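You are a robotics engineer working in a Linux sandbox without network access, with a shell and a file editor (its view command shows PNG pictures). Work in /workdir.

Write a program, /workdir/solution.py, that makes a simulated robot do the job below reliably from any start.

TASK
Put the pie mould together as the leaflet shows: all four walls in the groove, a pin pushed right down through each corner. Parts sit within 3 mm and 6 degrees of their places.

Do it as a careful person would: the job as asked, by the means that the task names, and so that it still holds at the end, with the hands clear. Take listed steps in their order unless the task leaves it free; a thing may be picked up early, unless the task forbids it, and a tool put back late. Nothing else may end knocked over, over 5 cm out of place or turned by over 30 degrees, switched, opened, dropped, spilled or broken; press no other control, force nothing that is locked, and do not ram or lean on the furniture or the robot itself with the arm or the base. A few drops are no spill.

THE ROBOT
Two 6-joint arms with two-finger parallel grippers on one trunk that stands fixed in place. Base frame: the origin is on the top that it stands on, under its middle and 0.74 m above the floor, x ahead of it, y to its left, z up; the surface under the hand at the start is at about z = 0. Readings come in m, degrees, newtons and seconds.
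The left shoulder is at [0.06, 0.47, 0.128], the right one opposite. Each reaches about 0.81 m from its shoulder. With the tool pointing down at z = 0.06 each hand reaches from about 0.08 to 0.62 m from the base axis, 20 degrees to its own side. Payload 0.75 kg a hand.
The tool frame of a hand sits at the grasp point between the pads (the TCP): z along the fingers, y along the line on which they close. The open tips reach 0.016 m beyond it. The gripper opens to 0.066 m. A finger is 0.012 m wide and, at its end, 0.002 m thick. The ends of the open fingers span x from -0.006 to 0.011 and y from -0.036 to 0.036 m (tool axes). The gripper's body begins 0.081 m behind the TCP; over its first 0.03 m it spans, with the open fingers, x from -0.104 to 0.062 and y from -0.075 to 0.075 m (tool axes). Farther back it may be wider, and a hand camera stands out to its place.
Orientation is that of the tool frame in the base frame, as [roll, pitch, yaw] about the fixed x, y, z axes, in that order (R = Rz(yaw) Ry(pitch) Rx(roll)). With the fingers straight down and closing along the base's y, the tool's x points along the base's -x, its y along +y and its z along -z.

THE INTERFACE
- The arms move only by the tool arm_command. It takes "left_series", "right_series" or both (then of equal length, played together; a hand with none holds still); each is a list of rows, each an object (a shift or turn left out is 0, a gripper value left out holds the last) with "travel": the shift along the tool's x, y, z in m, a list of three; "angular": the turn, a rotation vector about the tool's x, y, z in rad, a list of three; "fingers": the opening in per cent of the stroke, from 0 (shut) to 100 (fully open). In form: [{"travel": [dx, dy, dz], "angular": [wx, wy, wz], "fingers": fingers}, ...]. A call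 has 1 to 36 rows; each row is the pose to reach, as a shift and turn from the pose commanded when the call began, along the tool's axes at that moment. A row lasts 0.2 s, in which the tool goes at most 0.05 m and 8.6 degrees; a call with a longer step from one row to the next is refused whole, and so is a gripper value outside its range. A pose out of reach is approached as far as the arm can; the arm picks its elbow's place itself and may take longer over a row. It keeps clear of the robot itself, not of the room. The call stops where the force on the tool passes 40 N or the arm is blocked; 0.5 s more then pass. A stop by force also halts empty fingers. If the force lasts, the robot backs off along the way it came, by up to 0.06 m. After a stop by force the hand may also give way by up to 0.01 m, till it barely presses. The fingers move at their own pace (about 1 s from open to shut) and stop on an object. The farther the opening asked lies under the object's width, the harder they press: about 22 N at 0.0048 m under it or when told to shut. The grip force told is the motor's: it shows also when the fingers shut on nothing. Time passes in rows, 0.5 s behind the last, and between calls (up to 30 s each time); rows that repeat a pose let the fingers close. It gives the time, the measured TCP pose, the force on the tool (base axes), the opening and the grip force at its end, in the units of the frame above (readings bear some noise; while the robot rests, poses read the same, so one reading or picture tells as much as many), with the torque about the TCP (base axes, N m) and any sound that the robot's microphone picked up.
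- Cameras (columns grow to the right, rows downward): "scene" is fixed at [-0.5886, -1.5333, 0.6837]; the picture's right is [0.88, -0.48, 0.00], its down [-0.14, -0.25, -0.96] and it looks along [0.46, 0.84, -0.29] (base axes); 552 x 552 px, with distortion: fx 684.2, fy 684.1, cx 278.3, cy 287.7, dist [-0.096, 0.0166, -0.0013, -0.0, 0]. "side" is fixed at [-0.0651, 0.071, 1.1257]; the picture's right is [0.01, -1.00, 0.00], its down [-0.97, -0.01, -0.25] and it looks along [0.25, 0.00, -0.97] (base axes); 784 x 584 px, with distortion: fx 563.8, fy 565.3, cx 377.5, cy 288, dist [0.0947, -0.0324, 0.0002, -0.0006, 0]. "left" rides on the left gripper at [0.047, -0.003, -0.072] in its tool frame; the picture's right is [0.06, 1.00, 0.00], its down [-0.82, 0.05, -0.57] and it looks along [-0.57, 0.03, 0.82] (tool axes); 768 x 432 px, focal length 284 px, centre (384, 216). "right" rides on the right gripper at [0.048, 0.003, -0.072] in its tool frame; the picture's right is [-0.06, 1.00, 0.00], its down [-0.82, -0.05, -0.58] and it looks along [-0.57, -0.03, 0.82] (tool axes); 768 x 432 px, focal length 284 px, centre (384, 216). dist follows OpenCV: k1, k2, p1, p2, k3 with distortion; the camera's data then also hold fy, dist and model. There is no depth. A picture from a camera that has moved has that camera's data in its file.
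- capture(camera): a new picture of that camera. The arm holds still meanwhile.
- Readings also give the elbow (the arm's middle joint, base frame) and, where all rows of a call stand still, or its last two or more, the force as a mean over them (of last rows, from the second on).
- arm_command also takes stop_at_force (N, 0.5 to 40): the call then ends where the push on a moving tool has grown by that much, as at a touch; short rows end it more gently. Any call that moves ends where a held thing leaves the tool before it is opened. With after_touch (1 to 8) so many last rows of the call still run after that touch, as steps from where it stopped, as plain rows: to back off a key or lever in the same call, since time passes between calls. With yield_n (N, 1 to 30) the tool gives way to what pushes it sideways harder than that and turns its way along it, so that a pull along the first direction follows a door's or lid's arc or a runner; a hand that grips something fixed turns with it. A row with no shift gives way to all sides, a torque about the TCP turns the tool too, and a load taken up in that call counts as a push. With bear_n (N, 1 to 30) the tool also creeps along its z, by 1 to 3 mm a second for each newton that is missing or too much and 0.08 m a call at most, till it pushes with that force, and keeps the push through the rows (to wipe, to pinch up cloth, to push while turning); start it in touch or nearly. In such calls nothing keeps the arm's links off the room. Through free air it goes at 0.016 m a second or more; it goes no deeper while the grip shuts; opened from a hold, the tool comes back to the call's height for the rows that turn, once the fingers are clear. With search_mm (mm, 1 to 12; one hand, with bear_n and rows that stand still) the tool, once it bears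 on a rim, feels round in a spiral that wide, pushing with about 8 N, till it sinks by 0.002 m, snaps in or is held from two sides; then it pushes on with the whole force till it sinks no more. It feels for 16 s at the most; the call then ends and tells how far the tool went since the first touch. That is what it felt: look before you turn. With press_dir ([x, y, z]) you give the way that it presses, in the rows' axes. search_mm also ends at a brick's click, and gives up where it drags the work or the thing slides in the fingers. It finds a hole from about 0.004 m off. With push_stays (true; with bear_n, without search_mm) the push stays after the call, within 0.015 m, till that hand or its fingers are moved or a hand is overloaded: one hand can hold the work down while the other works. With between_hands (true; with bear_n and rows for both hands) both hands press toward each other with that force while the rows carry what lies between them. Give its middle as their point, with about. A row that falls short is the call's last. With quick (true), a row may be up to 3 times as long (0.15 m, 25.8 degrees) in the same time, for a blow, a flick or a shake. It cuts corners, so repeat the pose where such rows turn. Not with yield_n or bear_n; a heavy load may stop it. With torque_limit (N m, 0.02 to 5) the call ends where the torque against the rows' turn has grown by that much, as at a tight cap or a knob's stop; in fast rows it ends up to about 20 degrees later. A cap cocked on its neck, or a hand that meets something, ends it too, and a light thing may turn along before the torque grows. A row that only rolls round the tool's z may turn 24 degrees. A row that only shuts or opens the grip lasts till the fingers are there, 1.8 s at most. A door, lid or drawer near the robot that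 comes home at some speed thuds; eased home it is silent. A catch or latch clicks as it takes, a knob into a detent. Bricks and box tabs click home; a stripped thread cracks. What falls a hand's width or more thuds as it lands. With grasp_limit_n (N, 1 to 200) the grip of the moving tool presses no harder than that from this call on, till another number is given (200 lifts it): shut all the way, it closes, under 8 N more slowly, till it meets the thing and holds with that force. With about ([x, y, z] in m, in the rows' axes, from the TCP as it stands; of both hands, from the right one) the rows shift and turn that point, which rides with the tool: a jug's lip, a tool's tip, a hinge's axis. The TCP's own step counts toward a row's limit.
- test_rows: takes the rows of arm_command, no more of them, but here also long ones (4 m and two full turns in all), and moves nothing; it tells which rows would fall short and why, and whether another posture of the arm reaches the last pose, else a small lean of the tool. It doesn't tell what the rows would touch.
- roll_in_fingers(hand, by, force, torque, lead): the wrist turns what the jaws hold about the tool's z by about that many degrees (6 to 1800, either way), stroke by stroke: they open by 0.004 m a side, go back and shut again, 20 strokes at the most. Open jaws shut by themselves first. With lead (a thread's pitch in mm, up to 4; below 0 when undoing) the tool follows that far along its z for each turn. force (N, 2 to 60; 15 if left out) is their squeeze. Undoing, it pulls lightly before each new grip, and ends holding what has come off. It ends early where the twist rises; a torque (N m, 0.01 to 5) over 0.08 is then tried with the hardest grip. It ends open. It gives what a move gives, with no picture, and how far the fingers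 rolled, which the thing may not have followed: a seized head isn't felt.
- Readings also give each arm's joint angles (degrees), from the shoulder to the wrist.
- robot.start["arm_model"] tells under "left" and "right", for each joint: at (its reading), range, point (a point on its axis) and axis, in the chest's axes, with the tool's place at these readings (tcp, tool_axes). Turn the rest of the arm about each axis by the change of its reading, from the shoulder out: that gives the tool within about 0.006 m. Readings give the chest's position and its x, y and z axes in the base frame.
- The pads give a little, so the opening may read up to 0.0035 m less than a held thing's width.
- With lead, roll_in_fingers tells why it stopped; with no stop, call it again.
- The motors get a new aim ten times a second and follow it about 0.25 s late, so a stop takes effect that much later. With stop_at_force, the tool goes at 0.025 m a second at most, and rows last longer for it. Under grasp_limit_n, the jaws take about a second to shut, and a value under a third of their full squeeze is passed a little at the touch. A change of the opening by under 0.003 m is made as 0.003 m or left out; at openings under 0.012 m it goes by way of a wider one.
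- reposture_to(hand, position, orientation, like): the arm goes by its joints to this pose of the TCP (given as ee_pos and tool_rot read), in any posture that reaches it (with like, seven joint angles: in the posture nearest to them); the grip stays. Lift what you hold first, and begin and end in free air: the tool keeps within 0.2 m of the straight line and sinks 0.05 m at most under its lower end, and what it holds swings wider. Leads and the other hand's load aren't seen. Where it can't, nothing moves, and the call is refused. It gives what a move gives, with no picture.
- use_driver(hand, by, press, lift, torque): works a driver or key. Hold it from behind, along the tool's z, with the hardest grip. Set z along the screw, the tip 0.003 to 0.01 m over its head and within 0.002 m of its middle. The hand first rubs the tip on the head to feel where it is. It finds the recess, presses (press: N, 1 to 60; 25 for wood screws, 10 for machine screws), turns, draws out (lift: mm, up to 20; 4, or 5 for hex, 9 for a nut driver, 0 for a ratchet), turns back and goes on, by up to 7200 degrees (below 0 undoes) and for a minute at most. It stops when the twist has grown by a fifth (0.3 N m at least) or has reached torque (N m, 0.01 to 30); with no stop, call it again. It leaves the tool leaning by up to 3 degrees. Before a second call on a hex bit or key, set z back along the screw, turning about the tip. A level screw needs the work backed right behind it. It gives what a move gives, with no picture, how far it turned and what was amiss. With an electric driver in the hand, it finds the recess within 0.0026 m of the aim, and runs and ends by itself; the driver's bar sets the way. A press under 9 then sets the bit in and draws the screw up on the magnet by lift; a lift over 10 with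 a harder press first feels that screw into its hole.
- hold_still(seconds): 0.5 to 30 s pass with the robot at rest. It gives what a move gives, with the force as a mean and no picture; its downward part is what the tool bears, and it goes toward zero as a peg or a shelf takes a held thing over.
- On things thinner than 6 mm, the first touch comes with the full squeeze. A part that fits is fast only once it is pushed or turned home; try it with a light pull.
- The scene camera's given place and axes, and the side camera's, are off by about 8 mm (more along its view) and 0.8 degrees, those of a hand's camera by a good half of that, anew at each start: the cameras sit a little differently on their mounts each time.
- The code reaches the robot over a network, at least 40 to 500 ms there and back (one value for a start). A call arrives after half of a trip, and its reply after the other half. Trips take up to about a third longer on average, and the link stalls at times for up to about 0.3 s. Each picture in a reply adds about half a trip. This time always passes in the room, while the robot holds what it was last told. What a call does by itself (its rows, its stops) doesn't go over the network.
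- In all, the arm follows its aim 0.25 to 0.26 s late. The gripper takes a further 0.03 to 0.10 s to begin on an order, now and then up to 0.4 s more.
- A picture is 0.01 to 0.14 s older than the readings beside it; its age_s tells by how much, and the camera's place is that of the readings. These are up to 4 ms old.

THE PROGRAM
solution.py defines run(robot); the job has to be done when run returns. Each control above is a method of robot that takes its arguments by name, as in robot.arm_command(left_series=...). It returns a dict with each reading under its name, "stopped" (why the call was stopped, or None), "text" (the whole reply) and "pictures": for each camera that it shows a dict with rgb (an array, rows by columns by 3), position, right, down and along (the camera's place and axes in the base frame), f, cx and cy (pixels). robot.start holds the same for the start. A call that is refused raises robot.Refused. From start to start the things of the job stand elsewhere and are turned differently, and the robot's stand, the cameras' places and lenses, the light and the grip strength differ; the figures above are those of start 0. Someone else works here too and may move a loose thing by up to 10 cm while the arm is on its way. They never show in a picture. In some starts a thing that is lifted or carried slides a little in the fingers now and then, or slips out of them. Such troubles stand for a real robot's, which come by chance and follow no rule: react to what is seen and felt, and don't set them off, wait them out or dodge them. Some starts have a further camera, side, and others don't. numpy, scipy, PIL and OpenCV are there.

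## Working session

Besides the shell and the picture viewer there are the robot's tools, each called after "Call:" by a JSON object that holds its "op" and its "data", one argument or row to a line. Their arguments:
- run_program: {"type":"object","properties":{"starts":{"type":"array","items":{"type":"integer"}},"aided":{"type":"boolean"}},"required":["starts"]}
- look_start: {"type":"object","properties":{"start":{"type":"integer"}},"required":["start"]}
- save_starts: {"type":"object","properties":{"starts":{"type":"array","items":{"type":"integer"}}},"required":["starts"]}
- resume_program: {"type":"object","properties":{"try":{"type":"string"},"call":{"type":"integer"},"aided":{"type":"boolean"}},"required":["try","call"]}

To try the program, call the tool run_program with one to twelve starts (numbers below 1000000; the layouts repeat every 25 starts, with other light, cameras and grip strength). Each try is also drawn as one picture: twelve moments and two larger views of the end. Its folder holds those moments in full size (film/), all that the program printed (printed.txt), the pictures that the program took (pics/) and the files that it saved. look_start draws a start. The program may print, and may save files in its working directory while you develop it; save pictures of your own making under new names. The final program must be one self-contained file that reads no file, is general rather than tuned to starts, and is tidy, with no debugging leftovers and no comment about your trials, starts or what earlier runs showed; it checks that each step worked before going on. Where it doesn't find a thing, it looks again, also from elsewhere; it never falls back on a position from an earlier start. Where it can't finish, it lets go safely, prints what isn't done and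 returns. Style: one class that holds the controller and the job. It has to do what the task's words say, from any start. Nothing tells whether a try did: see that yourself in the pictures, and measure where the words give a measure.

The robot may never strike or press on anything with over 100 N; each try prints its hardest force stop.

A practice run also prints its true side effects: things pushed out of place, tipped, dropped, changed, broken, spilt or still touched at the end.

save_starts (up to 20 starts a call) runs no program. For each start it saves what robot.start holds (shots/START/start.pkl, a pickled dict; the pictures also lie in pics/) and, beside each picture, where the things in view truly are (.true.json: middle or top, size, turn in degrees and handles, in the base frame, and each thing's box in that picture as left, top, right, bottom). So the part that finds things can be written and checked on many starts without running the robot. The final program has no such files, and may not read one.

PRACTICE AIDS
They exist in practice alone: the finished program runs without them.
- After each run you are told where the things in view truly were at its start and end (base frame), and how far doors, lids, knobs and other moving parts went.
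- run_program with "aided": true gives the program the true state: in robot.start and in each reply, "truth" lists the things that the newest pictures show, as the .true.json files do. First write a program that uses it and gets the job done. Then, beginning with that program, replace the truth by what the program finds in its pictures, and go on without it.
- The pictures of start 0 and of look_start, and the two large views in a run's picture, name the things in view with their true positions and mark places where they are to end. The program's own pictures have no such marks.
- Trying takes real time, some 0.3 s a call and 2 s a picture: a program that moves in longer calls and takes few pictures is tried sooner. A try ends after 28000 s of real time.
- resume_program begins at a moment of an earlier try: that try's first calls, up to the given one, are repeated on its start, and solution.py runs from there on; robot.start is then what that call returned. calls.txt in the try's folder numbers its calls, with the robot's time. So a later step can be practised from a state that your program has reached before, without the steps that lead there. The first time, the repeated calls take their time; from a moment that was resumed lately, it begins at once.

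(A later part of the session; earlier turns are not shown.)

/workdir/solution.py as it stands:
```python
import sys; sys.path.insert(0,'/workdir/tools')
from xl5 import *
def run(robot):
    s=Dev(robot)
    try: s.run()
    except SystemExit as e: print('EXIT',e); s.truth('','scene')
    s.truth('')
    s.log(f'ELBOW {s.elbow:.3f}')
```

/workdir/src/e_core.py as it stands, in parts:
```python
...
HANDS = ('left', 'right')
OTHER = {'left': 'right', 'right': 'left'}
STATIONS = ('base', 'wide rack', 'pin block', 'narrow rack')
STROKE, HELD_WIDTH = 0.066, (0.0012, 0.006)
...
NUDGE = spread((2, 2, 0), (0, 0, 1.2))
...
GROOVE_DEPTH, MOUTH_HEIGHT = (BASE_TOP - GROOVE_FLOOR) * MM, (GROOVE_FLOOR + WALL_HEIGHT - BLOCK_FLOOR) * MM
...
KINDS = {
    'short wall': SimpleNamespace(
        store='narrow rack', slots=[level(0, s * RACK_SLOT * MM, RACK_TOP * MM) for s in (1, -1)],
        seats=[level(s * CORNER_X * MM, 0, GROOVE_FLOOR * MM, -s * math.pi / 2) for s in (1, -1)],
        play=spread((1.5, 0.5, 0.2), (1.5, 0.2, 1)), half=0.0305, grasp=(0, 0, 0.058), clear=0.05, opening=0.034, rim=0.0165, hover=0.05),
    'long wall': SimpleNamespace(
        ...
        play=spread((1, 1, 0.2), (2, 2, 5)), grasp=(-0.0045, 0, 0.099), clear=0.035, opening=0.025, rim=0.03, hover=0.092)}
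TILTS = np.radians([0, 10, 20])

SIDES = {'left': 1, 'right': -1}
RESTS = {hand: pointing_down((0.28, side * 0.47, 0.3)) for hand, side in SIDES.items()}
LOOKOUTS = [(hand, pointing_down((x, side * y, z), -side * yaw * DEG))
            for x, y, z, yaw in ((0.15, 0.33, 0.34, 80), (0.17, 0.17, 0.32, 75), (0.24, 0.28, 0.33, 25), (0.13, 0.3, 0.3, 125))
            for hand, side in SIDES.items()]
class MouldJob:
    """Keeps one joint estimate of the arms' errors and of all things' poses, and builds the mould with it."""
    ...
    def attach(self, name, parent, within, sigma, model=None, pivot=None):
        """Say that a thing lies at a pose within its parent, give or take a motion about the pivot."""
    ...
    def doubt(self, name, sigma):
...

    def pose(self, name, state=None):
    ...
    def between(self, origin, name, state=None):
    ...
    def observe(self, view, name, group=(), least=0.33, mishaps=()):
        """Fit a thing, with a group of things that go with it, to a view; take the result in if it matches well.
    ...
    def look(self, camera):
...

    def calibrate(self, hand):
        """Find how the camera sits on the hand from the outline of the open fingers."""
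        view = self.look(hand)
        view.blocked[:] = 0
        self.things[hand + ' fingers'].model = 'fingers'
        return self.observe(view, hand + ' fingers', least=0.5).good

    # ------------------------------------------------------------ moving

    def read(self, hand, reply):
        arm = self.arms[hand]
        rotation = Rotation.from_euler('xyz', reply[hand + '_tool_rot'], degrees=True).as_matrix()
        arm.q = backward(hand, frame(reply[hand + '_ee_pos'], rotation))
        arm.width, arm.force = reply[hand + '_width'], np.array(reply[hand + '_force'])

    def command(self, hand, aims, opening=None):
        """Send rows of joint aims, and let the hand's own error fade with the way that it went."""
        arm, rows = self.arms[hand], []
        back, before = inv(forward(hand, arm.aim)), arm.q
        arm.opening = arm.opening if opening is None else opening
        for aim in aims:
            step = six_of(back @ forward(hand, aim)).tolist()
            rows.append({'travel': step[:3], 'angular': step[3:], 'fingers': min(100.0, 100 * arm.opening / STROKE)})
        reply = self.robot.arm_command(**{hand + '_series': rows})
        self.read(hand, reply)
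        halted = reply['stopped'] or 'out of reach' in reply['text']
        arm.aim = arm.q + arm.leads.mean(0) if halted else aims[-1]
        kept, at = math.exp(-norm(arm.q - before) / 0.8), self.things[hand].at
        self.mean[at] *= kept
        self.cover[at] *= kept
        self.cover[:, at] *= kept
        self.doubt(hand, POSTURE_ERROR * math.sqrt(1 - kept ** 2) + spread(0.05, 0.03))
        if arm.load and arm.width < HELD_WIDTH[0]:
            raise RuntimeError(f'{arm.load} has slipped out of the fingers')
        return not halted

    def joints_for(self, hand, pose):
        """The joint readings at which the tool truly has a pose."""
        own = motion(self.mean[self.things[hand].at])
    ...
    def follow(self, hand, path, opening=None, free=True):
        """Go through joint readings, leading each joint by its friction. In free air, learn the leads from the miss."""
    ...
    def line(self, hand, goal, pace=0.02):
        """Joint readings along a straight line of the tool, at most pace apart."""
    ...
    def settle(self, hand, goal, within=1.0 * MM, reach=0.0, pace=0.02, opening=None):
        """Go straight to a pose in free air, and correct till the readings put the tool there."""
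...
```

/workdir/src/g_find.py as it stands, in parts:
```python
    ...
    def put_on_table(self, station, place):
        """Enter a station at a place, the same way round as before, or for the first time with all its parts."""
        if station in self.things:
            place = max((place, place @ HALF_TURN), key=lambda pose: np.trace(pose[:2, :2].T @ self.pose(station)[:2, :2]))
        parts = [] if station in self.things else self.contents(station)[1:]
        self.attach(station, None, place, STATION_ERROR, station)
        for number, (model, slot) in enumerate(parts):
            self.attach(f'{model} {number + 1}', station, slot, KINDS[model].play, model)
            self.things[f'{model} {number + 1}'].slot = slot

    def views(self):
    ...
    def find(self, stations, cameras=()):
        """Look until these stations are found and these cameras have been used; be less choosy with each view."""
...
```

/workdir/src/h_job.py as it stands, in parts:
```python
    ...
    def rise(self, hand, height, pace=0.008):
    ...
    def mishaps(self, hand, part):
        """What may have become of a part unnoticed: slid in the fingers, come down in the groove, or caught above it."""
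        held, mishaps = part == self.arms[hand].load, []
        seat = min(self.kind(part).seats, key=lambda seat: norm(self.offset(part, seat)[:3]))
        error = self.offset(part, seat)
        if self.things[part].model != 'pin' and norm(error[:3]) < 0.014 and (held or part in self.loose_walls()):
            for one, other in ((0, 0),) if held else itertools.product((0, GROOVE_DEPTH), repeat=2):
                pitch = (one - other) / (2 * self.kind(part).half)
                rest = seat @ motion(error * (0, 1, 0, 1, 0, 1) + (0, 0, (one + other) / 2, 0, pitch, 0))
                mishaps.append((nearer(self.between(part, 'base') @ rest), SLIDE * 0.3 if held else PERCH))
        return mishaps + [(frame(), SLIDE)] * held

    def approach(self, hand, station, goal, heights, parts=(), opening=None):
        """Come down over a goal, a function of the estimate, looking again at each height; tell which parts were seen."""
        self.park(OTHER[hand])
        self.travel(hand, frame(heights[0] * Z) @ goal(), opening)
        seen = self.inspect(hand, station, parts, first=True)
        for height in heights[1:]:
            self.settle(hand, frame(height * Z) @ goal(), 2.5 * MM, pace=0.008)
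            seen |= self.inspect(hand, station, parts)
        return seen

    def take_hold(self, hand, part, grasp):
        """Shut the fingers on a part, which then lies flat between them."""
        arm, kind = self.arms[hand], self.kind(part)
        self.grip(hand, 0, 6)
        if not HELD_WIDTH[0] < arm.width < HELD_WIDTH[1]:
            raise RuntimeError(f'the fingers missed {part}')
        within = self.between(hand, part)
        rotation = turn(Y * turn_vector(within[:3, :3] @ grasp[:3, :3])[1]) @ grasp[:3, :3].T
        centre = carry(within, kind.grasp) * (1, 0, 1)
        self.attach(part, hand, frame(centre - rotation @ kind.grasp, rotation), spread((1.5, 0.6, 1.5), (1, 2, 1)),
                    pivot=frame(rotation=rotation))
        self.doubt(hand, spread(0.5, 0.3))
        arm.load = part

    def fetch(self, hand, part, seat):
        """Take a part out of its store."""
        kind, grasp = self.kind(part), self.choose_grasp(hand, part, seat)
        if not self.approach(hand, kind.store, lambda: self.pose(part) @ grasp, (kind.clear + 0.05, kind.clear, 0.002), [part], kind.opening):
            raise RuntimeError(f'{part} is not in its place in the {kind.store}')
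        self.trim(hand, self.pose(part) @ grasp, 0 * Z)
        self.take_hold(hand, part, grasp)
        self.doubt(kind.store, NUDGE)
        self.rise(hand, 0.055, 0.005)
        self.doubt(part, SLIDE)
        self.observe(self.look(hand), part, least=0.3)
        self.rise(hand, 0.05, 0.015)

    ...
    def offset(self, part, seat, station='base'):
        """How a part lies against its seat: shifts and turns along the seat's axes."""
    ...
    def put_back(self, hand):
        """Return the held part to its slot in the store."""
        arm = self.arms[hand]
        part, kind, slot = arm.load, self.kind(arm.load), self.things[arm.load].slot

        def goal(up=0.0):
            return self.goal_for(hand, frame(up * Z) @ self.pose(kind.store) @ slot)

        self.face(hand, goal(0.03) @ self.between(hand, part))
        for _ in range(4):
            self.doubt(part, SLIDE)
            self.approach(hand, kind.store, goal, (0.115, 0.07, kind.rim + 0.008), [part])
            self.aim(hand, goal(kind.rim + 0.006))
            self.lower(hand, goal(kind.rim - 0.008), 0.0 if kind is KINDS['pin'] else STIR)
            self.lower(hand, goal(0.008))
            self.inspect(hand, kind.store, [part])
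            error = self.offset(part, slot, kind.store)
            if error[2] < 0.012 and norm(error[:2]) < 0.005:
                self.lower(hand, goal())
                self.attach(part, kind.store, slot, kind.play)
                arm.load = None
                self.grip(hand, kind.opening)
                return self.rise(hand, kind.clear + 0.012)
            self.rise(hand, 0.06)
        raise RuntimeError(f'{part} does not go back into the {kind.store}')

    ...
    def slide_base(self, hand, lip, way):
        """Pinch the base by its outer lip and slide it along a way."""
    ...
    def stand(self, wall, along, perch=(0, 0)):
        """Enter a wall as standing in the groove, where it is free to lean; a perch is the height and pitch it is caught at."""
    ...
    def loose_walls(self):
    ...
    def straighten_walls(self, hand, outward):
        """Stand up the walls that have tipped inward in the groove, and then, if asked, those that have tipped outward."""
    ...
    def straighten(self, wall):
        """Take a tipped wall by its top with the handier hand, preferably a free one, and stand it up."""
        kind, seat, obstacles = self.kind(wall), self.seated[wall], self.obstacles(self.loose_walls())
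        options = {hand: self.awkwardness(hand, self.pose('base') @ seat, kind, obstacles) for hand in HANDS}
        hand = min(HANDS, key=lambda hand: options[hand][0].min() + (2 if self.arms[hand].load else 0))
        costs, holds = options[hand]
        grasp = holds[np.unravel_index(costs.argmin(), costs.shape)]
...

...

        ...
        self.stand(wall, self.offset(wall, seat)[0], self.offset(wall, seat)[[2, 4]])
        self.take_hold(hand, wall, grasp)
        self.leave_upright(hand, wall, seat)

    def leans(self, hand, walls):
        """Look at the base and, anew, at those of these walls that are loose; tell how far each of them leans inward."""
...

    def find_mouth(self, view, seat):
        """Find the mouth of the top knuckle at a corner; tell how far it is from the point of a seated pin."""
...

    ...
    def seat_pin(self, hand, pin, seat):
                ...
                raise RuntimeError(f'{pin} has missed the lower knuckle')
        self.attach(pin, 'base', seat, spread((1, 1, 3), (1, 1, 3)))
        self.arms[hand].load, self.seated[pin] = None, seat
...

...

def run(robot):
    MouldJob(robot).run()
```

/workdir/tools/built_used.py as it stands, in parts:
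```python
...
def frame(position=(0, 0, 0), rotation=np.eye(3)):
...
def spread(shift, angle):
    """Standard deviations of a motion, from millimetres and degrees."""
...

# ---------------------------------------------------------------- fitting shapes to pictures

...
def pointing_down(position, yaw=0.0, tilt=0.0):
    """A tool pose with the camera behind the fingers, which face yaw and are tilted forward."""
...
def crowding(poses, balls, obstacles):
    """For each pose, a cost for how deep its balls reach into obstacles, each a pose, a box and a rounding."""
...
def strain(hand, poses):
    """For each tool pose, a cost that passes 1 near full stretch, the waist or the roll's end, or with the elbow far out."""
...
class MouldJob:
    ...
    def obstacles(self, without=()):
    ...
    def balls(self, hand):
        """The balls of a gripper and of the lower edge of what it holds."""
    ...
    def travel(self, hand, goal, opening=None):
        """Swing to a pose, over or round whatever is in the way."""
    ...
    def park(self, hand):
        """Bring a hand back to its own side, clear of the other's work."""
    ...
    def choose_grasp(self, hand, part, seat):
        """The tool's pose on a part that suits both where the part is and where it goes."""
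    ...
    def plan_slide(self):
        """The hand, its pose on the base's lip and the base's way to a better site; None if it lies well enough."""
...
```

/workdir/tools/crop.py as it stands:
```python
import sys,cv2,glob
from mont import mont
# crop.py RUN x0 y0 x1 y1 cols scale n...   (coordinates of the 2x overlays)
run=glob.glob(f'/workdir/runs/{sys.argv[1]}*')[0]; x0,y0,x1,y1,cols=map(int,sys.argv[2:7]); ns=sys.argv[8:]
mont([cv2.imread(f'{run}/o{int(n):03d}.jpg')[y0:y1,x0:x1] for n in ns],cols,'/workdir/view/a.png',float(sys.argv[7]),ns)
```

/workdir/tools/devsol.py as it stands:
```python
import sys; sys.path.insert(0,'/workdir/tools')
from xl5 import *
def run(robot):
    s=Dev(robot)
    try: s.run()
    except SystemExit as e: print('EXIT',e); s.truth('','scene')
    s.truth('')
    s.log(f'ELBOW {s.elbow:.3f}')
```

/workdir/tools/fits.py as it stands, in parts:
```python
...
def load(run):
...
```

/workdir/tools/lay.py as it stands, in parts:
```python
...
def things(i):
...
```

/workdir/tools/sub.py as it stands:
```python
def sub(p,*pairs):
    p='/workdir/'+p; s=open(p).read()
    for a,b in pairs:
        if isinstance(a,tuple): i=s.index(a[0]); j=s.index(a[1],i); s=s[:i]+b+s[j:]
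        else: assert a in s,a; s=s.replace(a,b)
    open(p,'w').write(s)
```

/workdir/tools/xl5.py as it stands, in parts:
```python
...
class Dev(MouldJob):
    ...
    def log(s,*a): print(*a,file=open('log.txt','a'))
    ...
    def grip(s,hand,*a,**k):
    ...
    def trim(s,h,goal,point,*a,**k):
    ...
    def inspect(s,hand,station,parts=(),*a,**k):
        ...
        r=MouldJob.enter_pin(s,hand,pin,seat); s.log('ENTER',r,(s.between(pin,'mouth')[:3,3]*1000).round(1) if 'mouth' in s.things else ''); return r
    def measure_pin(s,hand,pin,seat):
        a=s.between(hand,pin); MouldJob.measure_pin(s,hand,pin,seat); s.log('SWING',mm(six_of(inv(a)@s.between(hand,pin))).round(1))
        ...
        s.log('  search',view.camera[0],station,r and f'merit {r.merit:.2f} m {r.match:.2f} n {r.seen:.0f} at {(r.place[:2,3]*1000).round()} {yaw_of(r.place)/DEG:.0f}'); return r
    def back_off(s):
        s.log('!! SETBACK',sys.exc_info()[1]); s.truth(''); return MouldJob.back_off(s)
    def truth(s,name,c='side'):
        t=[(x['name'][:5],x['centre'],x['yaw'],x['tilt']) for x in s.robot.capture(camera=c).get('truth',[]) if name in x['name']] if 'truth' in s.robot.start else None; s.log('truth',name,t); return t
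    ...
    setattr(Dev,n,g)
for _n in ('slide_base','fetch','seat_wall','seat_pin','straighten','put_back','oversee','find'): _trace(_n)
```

```bash
cd /workdir; cat > /tmp/e1.py <<'E'
import sys; sys.path.insert(0,'/workdir/tools')
from sub import sub
sub('src/e_core.py',
(("    def calibrate(self, hand):","    # ------------------------------------------------------------ moving"),
'''    def calibrate(self, hand):
        """Find how the camera sits on the hand from the outline of the open fingers, against one background or another."""
        self.follow(hand, self.line(hand, RESTS[hand]), STROKE)
        for lookout in [RESTS[hand]] + [pose for whose, pose in LOOKOUTS if whose == hand]:
            self.park(OTHER[hand])
            self.go(hand, lookout)
            view = self.look(hand)
            view.blocked[:] = 0
            self.things[hand + ' fingers'].model = 'fingers'
            if self.observe(view, hand + ' fingers', least=0.5).good:
                return
        raise RuntimeError(f'the {hand} camera does not show the fingers')

'''),
("""            raise RuntimeError(f'{arm.load} has slipped out of the fingers')
        return not halted
""","""            raise RuntimeError(f'{arm.load} has slipped out of the fingers')
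        if reply['stopped']:
            raise RuntimeError(f'the {hand} arm was stopped ({reply["stopped"]})')
        return not halted
"""))
E
grep -h HALT runs/0[23]*/log.txt | cut -c1-150 | sed 's/#[0-9]*//' | sort | uniq -c | sort -rn | head; grep -h STOP runs/02[1-9]*/log.txt runs/03*/log.txt | wc -l; grep -h fingers runs/03[26]*/log.txt | grep ' m ' | awk '{print $6}' | sort | head -3; python tools/summ.py 036 | cut -c1-100
```

```text
      1 HALT  None ["right hand out of reach, approached as far as the arm can: row 6 (row 6: the arm would meet the robot's body; short by 0.006 m and 0.
      1 HALT  None ["right hand out of reach, approached as far as the arm can: row 15 (row 15: the arm would meet the robot's body; short by 0.003 m and 
      1 HALT  None ["right hand out of reach, approached as far as the arm can: row 1 (row 1: the arm would meet the robot's body; short by 0.008 m and 1.
15
0.66
0.69
0.70
75 OK 1.9/1/1 slide 1 str 2 back 0 BAD 5 mis 2 halt 0 noent 0 leant 0 0.648 [fetch right pin 1 #248:
76 OK 1.2/1/0 slide 1 str 5 back 0 BAD 3 mis 5 halt 0 noent 0 leant 0 0.626
77 OK 2.1/1/2 slide 1 str 4 back 0 BAD 7 mis 6 halt 0 noent 0 leant 0 0.633 [seat_wall left long wal
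78 OK 1.1/1/0 slide 1 str 2 back 0 BAD 1 mis 1 halt 0 noent 0 leant 0 0.617
79 FAIL n8 ['short[-332  139   24] yaw48 tilt92', 'long [ 260 -123   52] yaw18 tilt0', 'long [ 240 -
80 OK 2.6/1/2 slide 1 str 6 back 0 BAD 4 mis 6 halt 0 noent 0 leant 0 0.608
81 OK 1.7/1/0 slide 1 str 4 back 0 BAD 3 mis 2 halt 0 noent 1 leant 0 0.606
82 OK 1.3/1/0 slide 1 str 2 back 0 BAD 0 mis 0 halt 0 noent 0 leant 0 0.619
83 OK 1.9/1/1 slide 1 str 4 back 0 BAD 5 mis 7 halt 0 noent 0 leant 0 0.620
84 OK 1.1/1/0 slide 1 str 2 back 0 BAD 1 mis 1 halt 0 noent 0 leant 0 0.635
85 OK 2.0/1/1 slide 1 str 2 back 0 BAD 2 mis 1 halt 0 noent 0 leant 0 0.635
86 OK 2.3/1/0 slide 2 str 3 back 0 BAD 3 mis 3 halt 0 noent 1 leant 0 0.607 [seat_wall left long wal
```

```bash
cd /workdir; cp -r src src_036; cat > /tmp/e1.py <<'E'
import sys; sys.path.insert(0,'/workdir/tools')
from sub import sub
sub('src/e_core.py',
(("    def calibrate(self, hand):","    # ------------------------------------------------------------ moving"),
'''    def calibrate(self, hand):
        """Find how the camera sits on the hand from the outline of the open fingers, against one background or another."""
        for lookout in [RESTS[hand]] + [pose for whose, pose in LOOKOUTS if whose == hand]:
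            self.park(OTHER[hand])
            self.travel(hand, lookout, STROKE)
            view = self.look(hand)
            view.blocked[:] = 0
            self.things[hand + ' fingers'].model = 'fingers'
            if self.observe(view, hand + ' fingers', least=0.5).good:
                return
        raise RuntimeError(f'the {hand} camera does not show the fingers')

'''),
("""            raise RuntimeError(f'{arm.load} has slipped out of the fingers')
        return not halted
""","""            raise RuntimeError(f'{arm.load} has slipped out of the fingers')
        if reply['stopped']:
            raise RuntimeError(f'the {hand} arm was stopped: {reply["stopped"]}')
        return not halted
"""),
("TILTS = np","PATIENCE = 16\nTILTS = np"))
sub('src/g_find.py',
("""            self.attach(f'{model} {number + 1}', station, slot, KINDS[model].play, model)
            self.things[f'{model} {number + 1}'].slot = slot
""","""            part, play = f'{model} {number + 1}', KINDS[model].play
            self.attach(part, station, slot, play, model)
            self.things[part].slot, self.things[part].haunts = slot, itertools.repeat((station, slot, play))
"""))
sub('src/h_job.py',
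("norm(error[:3]) < 0.014 and (held or part in self.loose_walls()):","norm(error[:3]) < 0.014:"),
(("        seen = self.inspect(hand, station, parts, first=True)\n        for height","    def take_hold"),
'''        return self.inspect(hand, station, parts, first=True) | self.descend(hand, station, goal, heights[1:], parts)

    def descend(self, hand, station, goal, heights, parts):
        seen = set()
        for height in heights:
            self.settle(hand, frame(height * Z) @ goal(), 2.5 * MM, pace=0.008)
            seen |= self.inspect(hand, station, parts)
        return seen

'''),
(("    def fetch(self","        self.rise(hand, 0.055"),
'''    def lose(self, part):
        """Forget where a part is. It is to be looked for in its seat and in its slot, the nearer of them first."""
        thing, kind, last = self.things[part], self.kind(part), self.pose(part)
        seat = next(seat for model, seat in self.vacancies() if model == thing.model)
        haunts = [('base', seat, 3 * kind.play), (kind.store, thing.slot, 2 * kind.play)]
        thing.haunts = itertools.cycle(sorted(haunts, key=lambda haunt: norm((self.pose(haunt[0]) @ haunt[1] - last)[:2, 3])))
        self.attach(part, None, NOWHERE, np.zeros(6))

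    def fetch(self, hand, part, seat):
        """Take a part from the next place where it may stand."""
        station, place, play = next(self.things[part].haunts)
        self.attach(part, station, place, play)
        kind, grasp = self.kind(part), self.choose_grasp(hand, part, seat)

        def goal():
            return self.pose(part) @ grasp

        if not self.approach(hand, station, goal, (kind.clear + 0.05, kind.clear), [part], kind.opening):
            self.attach(part, None, NOWHERE, np.zeros(6))
            raise RuntimeError(f'{part} is not to be seen in the {station}')
        self.descend(hand, station, goal, [0.002], [part])
        self.trim(hand, goal(), 0 * Z)
        self.take_hold(hand, part, grasp)
        self.doubt(station, NUDGE)
'''),
("""                self.attach(part, kind.store, slot, kind.play)
                arm.load = None
""","""                self.attach(part, kind.store, slot, kind.play)
                arm.load, self.things[part].haunts = None, itertools.repeat((kind.store, slot, kind.play))
"""),
("""        self.take_hold(hand, wall, grasp)
        self.leave_upright""","""        self.take_hold(hand, wall, grasp)
        if kind is KINDS['long wall'] or not any(self.kind(other) is KINDS['long wall'] for other in self.seated):
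            del self.seated[wall]
        self.leave_upright"""),
(("    def find_mouth(self","    def measure_pin"),
'''    def spot_mouth(self, view, seat, within):
        """Where the mouth of the top knuckle at a corner is, against the point of a seated pin; None if it is not seen."""
        self.attach('mouth', 'base', seat @ frame(MOUTH_HEIGHT * Z), spread((within, within, 0.3), 0.1), 'mouth')
        return (self.between('base', 'mouth') - seat)[:3, 3] if self.observe(view, 'mouth', least=0.42).good else None

    def find_mouth(self, view, seat):
        mouth = self.spot_mouth(view, seat, 2.5)
        if mouth is None:
            raise RuntimeError('the mouth of the corner is not to be seen')
        return mouth

'''),
(("        self.attach(pin, 'base', seat, spread((1, 1, 3), (1, 1, 3)))","def run(robot):"),
'''        self.leave_pin(hand, pin, seat)

    def leave_pin(self, hand, pin, seat):
        """Let go of a pin, and check that it stays right down in its corner and that no mouth gapes beside it."""
        self.arms[hand].load, self.seated[pin] = None, seat
        self.attach(pin, 'base', seat, spread((1.5, 1.5, 3), (1, 1, 3)))
        self.grip(hand, 0.016)
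        self.rise(hand, 0.04)
        seen = self.inspect(hand, 'base', [pin]) or self.inspect(hand, 'base', [pin])
        error, mouth = self.offset(pin, seat), self.spot_mouth(self.look(hand), seat, 4)
        if not seen or error[2] > 3 * MM or abs(error[5]) > 5 * DEG or mouth is not None and norm(mouth[:2]) > 4.5 * MM:
            del self.seated[pin]
            self.lose(pin)
            raise RuntimeError(f'{pin} is not home in its corner')

    # ------------------------------------------------------------ the job

    def vacancies(self):
        """The seats that are still empty, in the order of the leaflet, each with its kind of part."""
        return [(model, seat) for model, kind in KINDS.items() for seat in kind.seats
                if not any(seat is taken for taken in self.seated.values())]

    def survey(self):
        """Get to know the cameras and the table, and share the work out between the hands."""
        for hand in HANDS:
            self.follow(hand, self.line(hand, RESTS[hand]))
        for hand in HANDS:
            self.calibrate(hand)
        self.find(STATIONS, HANDS)
        self.hands = {model: 'left' if self.pose(kind.store)[1, 3] > 0 else 'right' for model, kind in KINDS.items()}

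    def install(self, model, seat):
        """Put a part of a kind into a seat, after whatever has to be found or set right first."""
        if not self.hands:
            self.survey()
        if self.mislaid:
            self.find(self.mislaid)
            self.mislaid.clear()
        for _ in range(2 if len(self.seated) <= 2 else 0):
            plan = self.plan_slide()
            if plan:
                self.slide_base(*plan)
        parts = [name for name, thing in self.things.items() if thing.model == model and name not in self.seated]
        hand = next((hand for hand in HANDS if self.arms[hand].load in parts), self.hands[model])
        if model != 'short wall' and self.loose_walls():
            self.straighten_walls(hand, model == 'pin')
        if self.arms[hand].load not in parts:
            self.put_away(hand)
            self.fetch(hand, parts[0], seat)
        (self.seat_pin if model == 'pin' else self.seat_wall)(hand, self.arms[hand].load, seat)

    def put_away(self, hand):
        if self.arms[hand].load:
            self.put_back(hand)

    def lay_down(self, hand):
        """Bring what a hand still holds down to the table beside the hand's shoulder, and let go."""
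        if self.arms[hand].load:
            spots = np.array([pointing_down((x, SIDES[hand] * y, self.kind(self.arms[hand].load).grasp[2] + 0.004))
                              for x in (0.22, 0.26, 0.3) for y in np.arange(0.1, 0.56, 0.03)])
            spot = spots[(crowding(spots, self.balls(hand), self.obstacles()) + strain(hand, spots)).argmin()]
            self.travel(hand, frame(0.11 * Z) @ spot)
            self.follow(hand, self.line(hand, spot, 0.008), free=False)
            self.arms[hand].load = None
            self.grip(hand, 0.04)
            self.rise(hand, 0.12)

    def back_off(self, hand):
        """After a setback, take a hand straight up out of the work with what it holds, unless that is locked in."""
        arm = self.arms[hand]
        if arm.load in self.seated:
            self.stand(arm.load, 0.0)
            arm.load = None
        elif arm.load and arm.width < HELD_WIDTH[0]:
            self.lose(arm.load)
            arm.load = None
        if not arm.load and arm.opening < 0.01:
            self.grip(hand, 0.02)
        height, clear = self.pose(hand)[2, 3], self.kind(arm.load).grasp[2] + 0.1 if arm.load else 0.16
        if height < clear:
            self.rise(hand, clear - height)

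    def attempt(self, step, *arguments):
        """Carry out a step, and back off after a setback; tell whether it went well."""
        try:
            step(*arguments)
            return True
        except (RuntimeError, ValueError, self.robot.Refused) as setback:
            print(f'Setback: {setback}.')
        for hand in HANDS * 2 if step != self.back_off else ():
            self.attempt(self.back_off, hand)
        return False

    def run(self):
        setbacks = 0
        while self.vacancies() and setbacks < PATIENCE:
            setbacks += not self.attempt(self.install, *self.vacancies()[0])
        for hand in HANDS:
            for step in (self.put_away, self.lay_down, self.park):
                self.attempt(step, hand)
        missing = [model for model, _ in self.vacancies()]
        print('Not put in: ' + ', '.join(missing) + '.' if missing else 'The mould is together.')


'''))
sub('src/e_core.py',("PATIENCE = 16\n","PATIENCE, NOWHERE = 16, frame(-Z)\n"))
sub('tools/xl5.py',
("""    def back_off(s):
        s.log('!! SETBACK',sys.exc_info()[1]); s.truth(''); return MouldJob.back_off(s)
""","""    def attempt(s,step,*a):
        def g(*a):
            try: step(*a)
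            except Exception as e:
                s.log('!! SETBACK',e,f'#{s.robot.calls}'); s.truth('')
                if not isinstance(e,RuntimeError): import traceback; s.log(traceback.format_exc())
                raise
        return MouldJob.attempt(s,step if step==s.back_off else g,*a)
"""),
("'oversee','find'","'oversee','find','lay_down','leave_pin'"))
E
python /tmp/e1.py; python - <<'E'
import glob,re
n=b=0
for f in glob.glob('/workdir/runs/03[26]*/log.txt'):
    for seg in open(f).read().split('>> ')[1:]:
        if seg.startswith('fetch'):
            part=' '.join(seg.split('\n')[0].split()[2:-1]); o=[l for l in seg.split('\n') if f' {part} m ' in l][:3]
            n+=1
            if any('BAD' in l for l in o): print(f[14:25],part,[l.split(' m ')[1][:4] for l in o])
print(n)
E
```

```text
036_start79 short wall 2 ['0.16', '0.10', '0.10']
036_start79 short wall 2 ['0.18', '0.12', '0.10']
036_start79 short wall 2 ['0.12', '0.11', '0.11']
036_start79 short wall 2 ['0.13', '0.11', '0.09']
036_start79 short wall 2 ['0.14', '0.10', '0.09']
036_start79 short wall 2 ['0.13', '0.10', '0.11']
036_start79 short wall 2 ['0.19', '0.11', '0.11']
164
```

```bash
cd /workdir; cat > tools/inj.py <<'E'
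from xl5 import *
PLAN=json.load(open('/workdir/tools/inject.json'))
class Inj(Dev):
    def __init__(s,robot):
        Dev.__init__(s,robot); s.todo=list(PLAN.get(os.getcwd().split('start')[-1],[]))
        if s.due('noside'): s.robot.start=dict(s.robot.start,pictures={k:v for k,v in s.robot.start['pictures'].items() if k!='side'})
    def due(s,k):
        if k in s.todo: s.todo.remove(k); s.log('INJECT',k); return True
    def fumble(s,hand):
        A=s.arms[hand]; load,A.load=A.load,None
        s.grip(hand,.02); s.rise(hand,.05); s.grip(hand,0); A.load=load; s.grip(hand,0)
    def lower(s,hand,*a,**k):
        Dev.lower(s,hand,*a,**k)
        if s.step in('seat_wall','seat_pin') and s.due('fumble '+s.arms[hand].load): s.fumble(hand)
    def leave_pin(s,hand,pin,seat):
        Dev.leave_pin(s,hand,pin,seat)
        if s.due('redo '+pin): del s.seated[pin]; s.lose(pin); raise RuntimeError('injected')
    def install(s,model,seat):
        if s.hands and 'quit' in s.todo:
            h=s.hands[model]
            if not s.arms[h].load: s.fetch(h,model+' 2',seat)
            raise RuntimeError('quit')
        Dev.install(s,model,seat)
    def put_back(s,hand):
        if s.due('noput'): raise RuntimeError('noput')
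        Dev.put_back(s,hand)
E
sed -i 's/from xl5 import/from inj import/; s/s=Dev(robot)/s=Inj(robot)/' tools/devsol.py; cp tools/devsol.py solution.py
cat > tools/inject.json <<'E'
{"88":["noside","fumble short wall 1","fumble pin 2"],"89":["noside","fumble long wall 2","redo pin 1"],"90":["noside","fumble long wall 1","fumble pin 4"],"91":["noside","quit","noput"]}
E
cd tools; python -c "import inj"
```

```text
(no output)
```

Call:
{"op": "run_program", "data": {
  "starts": [88,89,90,91],
  "aided": true
}}

```text
start 88: the program ran to its end; ended at 1078 s after 494 calls; force stops 0; side effects: none; picture: runs/038_start88/film.png
truly, at the start (base frame, m): mould base middle [0.189, 0.079, 0.007], turned -85.0 degrees; short mould wall middle [0.177, -0.143, 0.052], turned -90.0 degrees; long mould wall middle [0.224, 0.4, 0.052], turned -116.0 degrees; short mould wall middle [0.237, -0.143, 0.052], turned -90.0 degrees; long mould wall middle [0.278, 0.374, 0.052], turned -116.0 degrees; corner pin middle [0.037, -0.113, 0.058], turned -79.0 degrees; corner pin middle [0.042, -0.158, 0.058], turned -79.0 degrees; corner pin middle [0.051, -0.202, 0.058], turned -79.0 degrees; corner pin middle [0.059, -0.249, 0.058], turned -79.0 degrees; wide rack middle [0.251, 0.387, 0.015], turned -116.0 degrees; leaflet middle [0.391, 0.011, 0.133], turned -89.0 degrees; narrow rack middle [0.207, -0.143, 0.015], turned -90.0 degrees
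truly, at the end (base frame, m): mould base middle [0.129, 0.017, 0.007], turned -77.0 degrees; short mould wall middle [0.108, 0.107, 0.044], turned -167.0 degrees; long mould wall middle [0.093, 0.008, 0.044], turned 103.0 degrees; short mould wall middle [0.15, -0.072, 0.044], turned -166.0 degrees; long mould wall middle [0.165, 0.026, 0.044], turned 103.0 degrees; corner pin middle [0.115, -0.081, 0.058], turned -77.0 degrees; corner pin middle [0.144, 0.116, 0.058], turned -78.0 degrees; corner pin middle [0.186, -0.063, 0.058], turned -75.0 degrees; corner pin middle [0.072, 0.098, 0.058], turned -78.0 degrees; wide rack middle [0.25, 0.388, 0.015], turned -116.0 degrees; narrow rack middle [0.209, -0.143, 0.015], turned -91.0 degrees
Setback: the base has been moved.
Setback: short wall 1 has slipped out of the fingers.
Setback: pin 2 has slipped out of the fingers.
The mould is together.

start 89: the program ran to its end; ended at 1859 s after 578 calls; force stops 0; side effects: none; picture: runs/038_start89/film.png
truly, at the start (base frame, m): mould base middle [0.151, 0.016, 0.007], turned 104.0 degrees; short mould wall middle [-0.004, 0.257, 0.052], turned 91.0 degrees; long mould wall middle [0.111, -0.226, 0.052], turned 91.0 degrees; short mould wall middle [-0.064, 0.255, 0.052], turned 91.0 degrees; long mould wall middle [0.051, -0.227, 0.052], turned 91.0 degrees; corner pin middle [0.115, 0.182, 0.058], turned 77.0 degrees; corner pin middle [0.128, 0.225, 0.058], turned 77.0 degrees; corner pin middle [0.138, 0.269, 0.058], turned 77.0 degrees; corner pin middle [0.149, 0.315, 0.058], turned 77.0 degrees; pin block middle [0.132, 0.248, 0.018], turned 77.0 degrees; wide rack middle [0.081, -0.226, 0.015], turned 91.0 degrees
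truly, at the end (base frame, m): mould base middle [0.174, 0.046, 0.007], turned 62.0 degrees; short mould wall middle [0.13, -0.039, 0.044], turned 152.0 degrees; long mould wall middle [0.208, 0.03, 0.049], turned 62.0 degrees; short mould wall middle [0.221, 0.132, 0.044], turned 152.0 degrees; long mould wall middle [0.141, 0.062, 0.044], turned 62.0 degrees; corner pin middle [0.115, 0.182, 0.058], turned 77.0 degrees; corner pin middle [0.128, 0.225, 0.058], turned 77.0 degrees; corner pin middle [0.138, 0.269, 0.058], turned 77.0 degrees; corner pin middle [0.149, 0.315, 0.058], turned 77.0 degrees; pin block middle [0.132, 0.248, 0.018], turned 77.0 degrees; wide rack middle [0.081, -0.226, 0.015], turned 91.0 degrees
Setback: long wall 2 has slipped out of the fingers.
Setback: the base is not where it was.
Setback: not found: base.
Setback: not found: base.
Setback: not found: base.
Setback: not found: base.
Setback: not found: base.
Setback: not found: base.
Setback: not found: base.
Setback: not found: base.
Setback: not found: base.
Setback: not found: base.
Setback: not found: base.
Setback: not found: base.
Setback: not found: base.
Setback: not found: base.
Not put in: long wall, pin, pin, pin, pin.

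start 90: the program ran to its end; ended at 888 s after 467 calls; force stops 0; side effects: none; picture: runs/038_start90/film.png
truly, at the start (base frame, m): mould base middle [0.151, 0.003, 0.007], turned -100.0 degrees; short mould wall middle [0.153, -0.262, 0.052], turned -60.0 degrees; long mould wall middle [0.085, 0.24, 0.052], turned -65.0 degrees; short mould wall middle [0.204, -0.232, 0.052], turned -60.0 degrees; long mould wall middle [0.139, 0.265, 0.052], turned -65.0 degrees; corner pin middle [0.005, -0.178, 0.058], turned -78.0 degrees; corner pin middle [0.012, -0.223, 0.058], turned -78.0 degrees; corner pin middle [0.021, -0.267, 0.058], turned -78.0 degrees; corner pin middle [0.031, -0.314, 0.058], turned -78.0 degrees; leaflet middle [0.368, -0.029, 0.133], turned -89.0 degrees; narrow rack middle [0.179, -0.247, 0.015], turned -60.0 degrees; wide rack middle [0.112, 0.253, 0.015], turned -65.0 degrees; pin block middle [0.018, -0.246, 0.018], turned -78.0 degrees
truly, at the end (base frame, m): mould base middle [0.143, -0.06, 0.007], turned -100.0 degrees; short mould wall middle [0.158, 0.03, 0.044], turned 170.0 degrees; long mould wall middle [0.106, -0.054, 0.044], turned -100.0 degrees; short mould wall middle [0.128, -0.151, 0.044], turned 171.0 degrees; long mould wall middle [0.179, -0.066, 0.044], turned -100.0 degrees; corner pin middle [0.092, -0.145, 0.058], turned -100.0 degrees; corner pin middle [0.195, 0.025, 0.058], turned -101.0 degrees; corner pin middle [0.164, -0.156, 0.058], turned -101.0 degrees; corner pin middle [0.121, 0.036, 0.058], turned -99.0 degrees; narrow rack middle [0.177, -0.248, 0.015], turned -60.0 degrees; wide rack middle [0.112, 0.253, 0.015], turned -65.0 degrees; pin block middle [0.019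, -0.246, 0.018], turned -78.0 degrees
Setback: long wall 1 has slipped out of the fingers.
Setback: pin 4 has slipped out of the fingers.
The mould is together.

start 91: the program ran to its end; ended at 155 s after 82 calls; force stops 0; side effects: none; picture: runs/038_start91/film.png
truly, at the start (base frame, m): mould base middle [0.153, 0.056, 0.007], turned 74.0 degrees; short mould wall middle [0.003, 0.259, 0.052], turned 61.0 degrees; long mould wall middle [0.131, -0.243, 0.052], turned 66.0 degrees; short mould wall middle [-0.05, 0.288, 0.052], turned 61.0 degrees; long mould wall middle [0.077, -0.219, 0.052], turned 66.0 degrees; corner pin middle [0.188, 0.287, 0.058], turned 70.0 degrees; corner pin middle [0.206, 0.328, 0.058], turned 70.0 degrees; corner pin middle [0.222, 0.37, 0.058], turned 70.0 degrees; corner pin middle [0.238, 0.415, 0.058], turned 70.0 degrees; pin block middle [0.213, 0.351, 0.018], turned 70.0 degrees; wide rack middle [0.104, -0.231, 0.015], turned 66.0 degrees
truly, at the end (base frame, m): mould base middle [0.153, 0.056, 0.007], turned 74.0 degrees; short mould wall middle [0.317, 0.429, 0.003], turned 150.0 degrees; long mould wall middle [0.131, -0.243, 0.052], turned 66.0 degrees; short mould wall middle [0.179, 0.148, 0.044], turned 164.0 degrees; long mould wall middle [0.077, -0.219, 0.052], turned 66.0 degrees; corner pin middle [0.188, 0.287, 0.058], turned 70.0 degrees; corner pin middle [0.206, 0.328, 0.058], turned 70.0 degrees; corner pin middle [0.222, 0.37, 0.058], turned 70.0 degrees; corner pin middle [0.238, 0.415, 0.058], turned 70.0 degrees; pin block middle [0.213, 0.351, 0.018], turned 70.0 degrees; wide rack middle [0.104, -0.231, 0.015], turned 66.0 degrees
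Setback: quit.
Setback: quit.
Setback: quit.
Setback: quit.
Setback: quit.
Setback: quit.
Setback: quit.
Setback: quit.
Setback: quit.
Setback: quit.
Setback: quit.
Setback: quit.
Setback: quit.
Setback: quit.
Setback: quit.
Setback: quit.
Setback: noput.
Not put in: short wall, long wall, long wall, pin, pin, pin, pin.
```

```bash
cd /workdir; python tools/summ.py 038 | cut -c1-330; awk '/INJECT fumble/{p=1} p' runs/038_start89/log.txt | cut -c1-170 | grep -v '^    f' | head -60
```

```text
88 OK 1.4/2/1 slide 2 str 2 back 0 BAD 9 mis 4 halt 0 noent 0 leant 0 0.655 [seat_wall right short wall 1 #52: the base has been moved #54] [seat_wall right short wall 1 #76: short wall 1 has slipped out of the fingers #95] [seat_pin right pin 2 #353: pin 2 has slipped out of the fingers #370]
89 FAIL n8 ['short[-96  -1  44] yaw0 tilt6', 'long [  2 -38  49] yaw0 tilt3', 'short[98 -1 44] yaw0 tilt10', 'corne[ 92 116  58] yaw15 tilt2', 'corne[136 125  58] yaw15 tilt2', 'corne[180 136  58] yaw15 tilt2', 'corne[226 148  58] yaw15 tilt2'] 174.1/15/10 slide 1 str 3 back 0 BAD 47 mis 1 halt 0 noent 0 leant 0 0.626 [seat_wall
90 OK 1.8/1/1 slide 1 str 2 back 0 BAD 7 mis 2 halt 0 noent 0 leant 0 0.670 [seat_wall left long wall 1 #123: long wall 1 has slipped out of the fingers #139] [seat_pin right pin 4 #410: pin 4 has slipped out of the fingers #430]
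91 FAIL n8 ['short[404 -55   3] yaw14 tilt90', 'long [-293  -61   52] yaw8 tilt0', 'short[96  0 44] yaw0 tilt6', 'long [-285   -3   52] yaw8 tilt0', 'corne[232  30  58] yaw4 tilt2', 'corne[276  24  58] yaw4 tilt2', 'corne[321  20  58] yaw4 tilt2', 'corne[369  17  58] yaw4 tilt2'] 319.2/14/90 slide 0 str 0 back 0 BAD 1 mis 0 halt
INJECT fumble long wall 2
   grip r (0.02,) 0.0202 [ 0.5 -0.5  1.3]
   grip r (0,) 0.0 [ 0.5  0.5 -2.4]
!! SETBACK long wall 2 has slipped out of the fingers #211
truth  [('mould', [0.174, 0.046, 0.007], 62.0, 0), ('short', [0.13, -0.039, 0.044], 152.0, 6), ('long ', [0.208, 0.03, 0.049], 62.0, 3), ('short', [0.221, 0.132, 0.044], 
   grip r (0.02,) 0.0202 [ 0.  -1.2 -1.1]
>> oversee right ['short wall 2', 'short wall 1', 'long wall 1'] #214
  search r base merit 1.11 m 0.39 n 530 at [175.  46.] 63
  o58 r base m 0.42 n 189 |x| 0.6 d [ 0.6 -0.4  0.6  0.  -0.4  0.2] 
  o58 r short wall 2 m 0.60 n 96 |x| 1.6 d [ 0.  -0.1  0.4 -5.2  0.1  0. ] 
  MISHAP short wall 1
  o58 r short wall 1 m 0.55 n 85 |x| 0.3 d [-0.1 -0.1 10.   0.5 -0.1  0. ] 
  o58 r long wall 1 m 0.65 n 165 |x| 0.9 d [-0.  -0.   0.2 -0.5 -0.1 -0.2] 
REL short wall 2 [-0.4 -0.1  0.  -5.2  0.   0. ]
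REL short wall 1 [-0.3 -0.1 10.   0.6 -0.1  0. ]
REL long wall 1 [-0.6  0.   0.  -0.5 -0.  -0.1]
TILTS [('short', [0.13, -0.039, 0.044], 6), ('long ', [0.208, 0.03, 0.049], 3), ('short', [0.221, 0.132, 0.044], 10), ('long ', [0.141, 0.062, 0.044], 0)]
>> straighten short wall 1 #217
  search l base None
  o59 l base m 0.33 n 168 |x| 0.8 d [ 2.2  1.  -0.2  0.1  0.   0. ] 
  o59 l short wall 1 m 0.21 n 92 |x| 1.3 d [ 0.2  0.   1.1  0.3 -0.1 -0. ] BAD
REL short wall 1 [-0.3 -0.1 10.   0.6 -0.1  0. ]
  o60 l base m 0.22 n 56 |x| 0.5 d [-0.7 -0.  -0.2 -0.  -0.  -0. ] BAD
  search l base None
  o60 l base m 0.22 n 56 |x| 0.5 d [-0.7 -0.  -0.2 -0.  -0.  -0. ] BAD
!! SETBACK the base is not where it was #223
truth  [('mould', [0.174, 0.046, 0.007], 62.0, 0), ('short', [0.13, -0.039, 0.044], 152.0, 6), ('long ', [0.208, 0.03, 0.049], 62.0, 3), ('short', [0.221, 0.132, 0.044], 
>> find #226
  o61 l wide rack m 0.76 n 59 |x| 0.8 d [-3.8 -3.4  3.9  0.1  0.4  0.2] 
  o61 l pin block m 0.81 n 149 |x| 1.0 d [ 1.3 -1.5  1.  -0.2 -0.1 -0.1] 
  o61 l narrow rack m 0.62 n 115 |x| 2.5 d [-1.7 -3.8 -2.7 -0.6  0.1 -0. ] 
  search l base None
  o62 r wide rack m 0.75 n 136 |x| 1.2 d [ 2.6 -2.8 -0.2 -0.2 -0.  -0.2] 
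  o62 r pin block m 0.51 n 66 |x| 1.3 d [-1.   4.3 -0.2 -0.   0.   0.5] 
  o62 r narrow rack m 0.50 n 35 |x| 0.5 d [ 0.3 -0.4  0.2  0.  -0.  -0. ] 
  search r base merit 0.89 m 0.45 n 264 at [174.  45.] 63
  o63 l wide rack m 0.73 n 64 |x| 0.6 d [-1.9 -0.9  1.2 -0.   0.2  0.1] 
  o63 l pin block m 0.82 n 66 |x| 0.6 d [ 0.5 -1.   0.5 -0.1 -0.  -0.1] 
  o63 l narrow rack m 0.00 n 0 |x| 0.0 d [ 0. -0.  0. -0. -0. -0.] BAD
  search l base merit 0.97 m 0.48 n 451 at [175.  48.] 63
  o64 r wide rack m 0.80 n 77 |x| 0.3 d [ 0.1 -1.4 -0.1 -0.2 -0.   0. ] 
  o64 r pin block m 0.58 n 83 |x| 0.4 d [-0.2  0.6 -0.4 -0.   0.   0.1] 
  o64 r narrow rack m 0.61 n 19 |x| 0.4 d [ 0.2 -0.2 -0.  -0.  -0.  -0. ] 
  search r base merit 1.13 m 0.49 n 368 at [175.  46.] 63
  o65 l wide rack m 0.80 n 43 |x| 1.0 d [-4.9 -2.2  6.3  0.   0.7  0.2] 
  o65 l pin block m 0.56 n 27 |x| 0.3 d [ 0.1  0.5  0.2  0.1 -0.   0. ] 
  o65 l narrow rack m 0.00 n 0 |x| 0.0 d [ 0.  0.  0.  0. -0.  0.] BAD
  search l base merit 1.03 m 0.50 n 568 at [176.  55.] 63
  o66 r wide rack m 0.75 n 23 |x| 0.2 d [ 0.2  1.1  0.5  0.2 -0.   0. ] 
  o66 r pin block m 0.48 n 30 |x| 0.3 d [ 0.3 -1.  -0.   0.   0.  -0.1] 
  o66 r narrow rack m 0.00 n 0 |x| 0.0 d [-0.  0.  0.  0.  0. -0.] BAD
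  search r base None
  o67 l wide rack m 0.74 n 42 |x| 0.6 d [-2.5 -1.   3.5  0.1  0.3  0.2] 
  o67 l pin block m 0.83 n 172 |x| 1.2 d [ 1.  -1.5  1.3 -0.2 -0.1 -0.1] 
  o67 l narrow rack m 0.75 n 71 |x| 2.0 d [ 0.7 -0.4 -1.3 -0.3  0.1 -0.1] 
  search l base None
  o68 r wide rack m 0.79 n 161 |x| 0.7 d [ 1.  -1.4  0.9 -0.2 -0.1  0. ] 
  o68 r pin block m 0.58 n 23 |x| 0.3 d [ 0.   0.2  0.5  0.  -0.1  0. ] 
  o68 r narrow rack m 0.55 n 47 |x| 0.6 d [ 0.1 -0.3 -0.4 -0.1  0.  -0. ] 
  search r base None
```

```bash
cd /workdir; python tools/crop.py 038_start89 200 0 1400 800 2 0.55 58 59 60 62; grep 'search . base' runs/038_start89/log.txt | sed -n '1,40p' | cut -c10-40 | tr '\n' ';'
```

```text
l base merit 1.68 m 0.72 n 164 ;r base merit 1.15 m 0.73 n 153 ;r base merit 1.04 m 0.65 n 157 ;l base merit 1.27 m 0.71 n 219 ;l base merit 1.10 m 0.56 n 314 ;r base merit 1.24 m 0.51 n 473 ;l base merit 1.06 m 0.61 n 320 ;r base merit 1.25 m 0.51 n 469 ;l base merit 1.07 m 0.61 n 316 ;r base merit 1.33 m 0.57 n 470 ;r base merit 0.94 m 0.53 n 250 ;r base merit 1.31 m 0.52 n 527 ;r base None;r base merit 1.11 m 0.39 n 530 ;l base None;l base None;l base None;r base merit 0.89 m 0.45 n 264 ;l base merit 0.97 m 0.48 n 451 ;r base merit 1.13 m 0.49 n 368 ;l base merit 1.03 m 0.50 n 568 ;r base None;l base None;r base None;l base None;r base merit 0.88 m 0.46 n 265 ;l base merit 1.00 m 0.49 n 452 ;r base merit 1.11 m 0.48 n 369 ;l base merit 1.02 m 0.50 n 555 ;r base merit 0.99 m 0.50 n 387 ;l base None;r base None;l base None;r base merit 0.90 m 0.45 n 263 ;l base merit 0.93 m 0.45 n 441 ;r base merit 1.11 m 0.47 n 369 ;l base merit 1.05 m 0.50 n 559 ;r base merit 1.01 m 0.53 n 383 ;l base None;r base None;
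```

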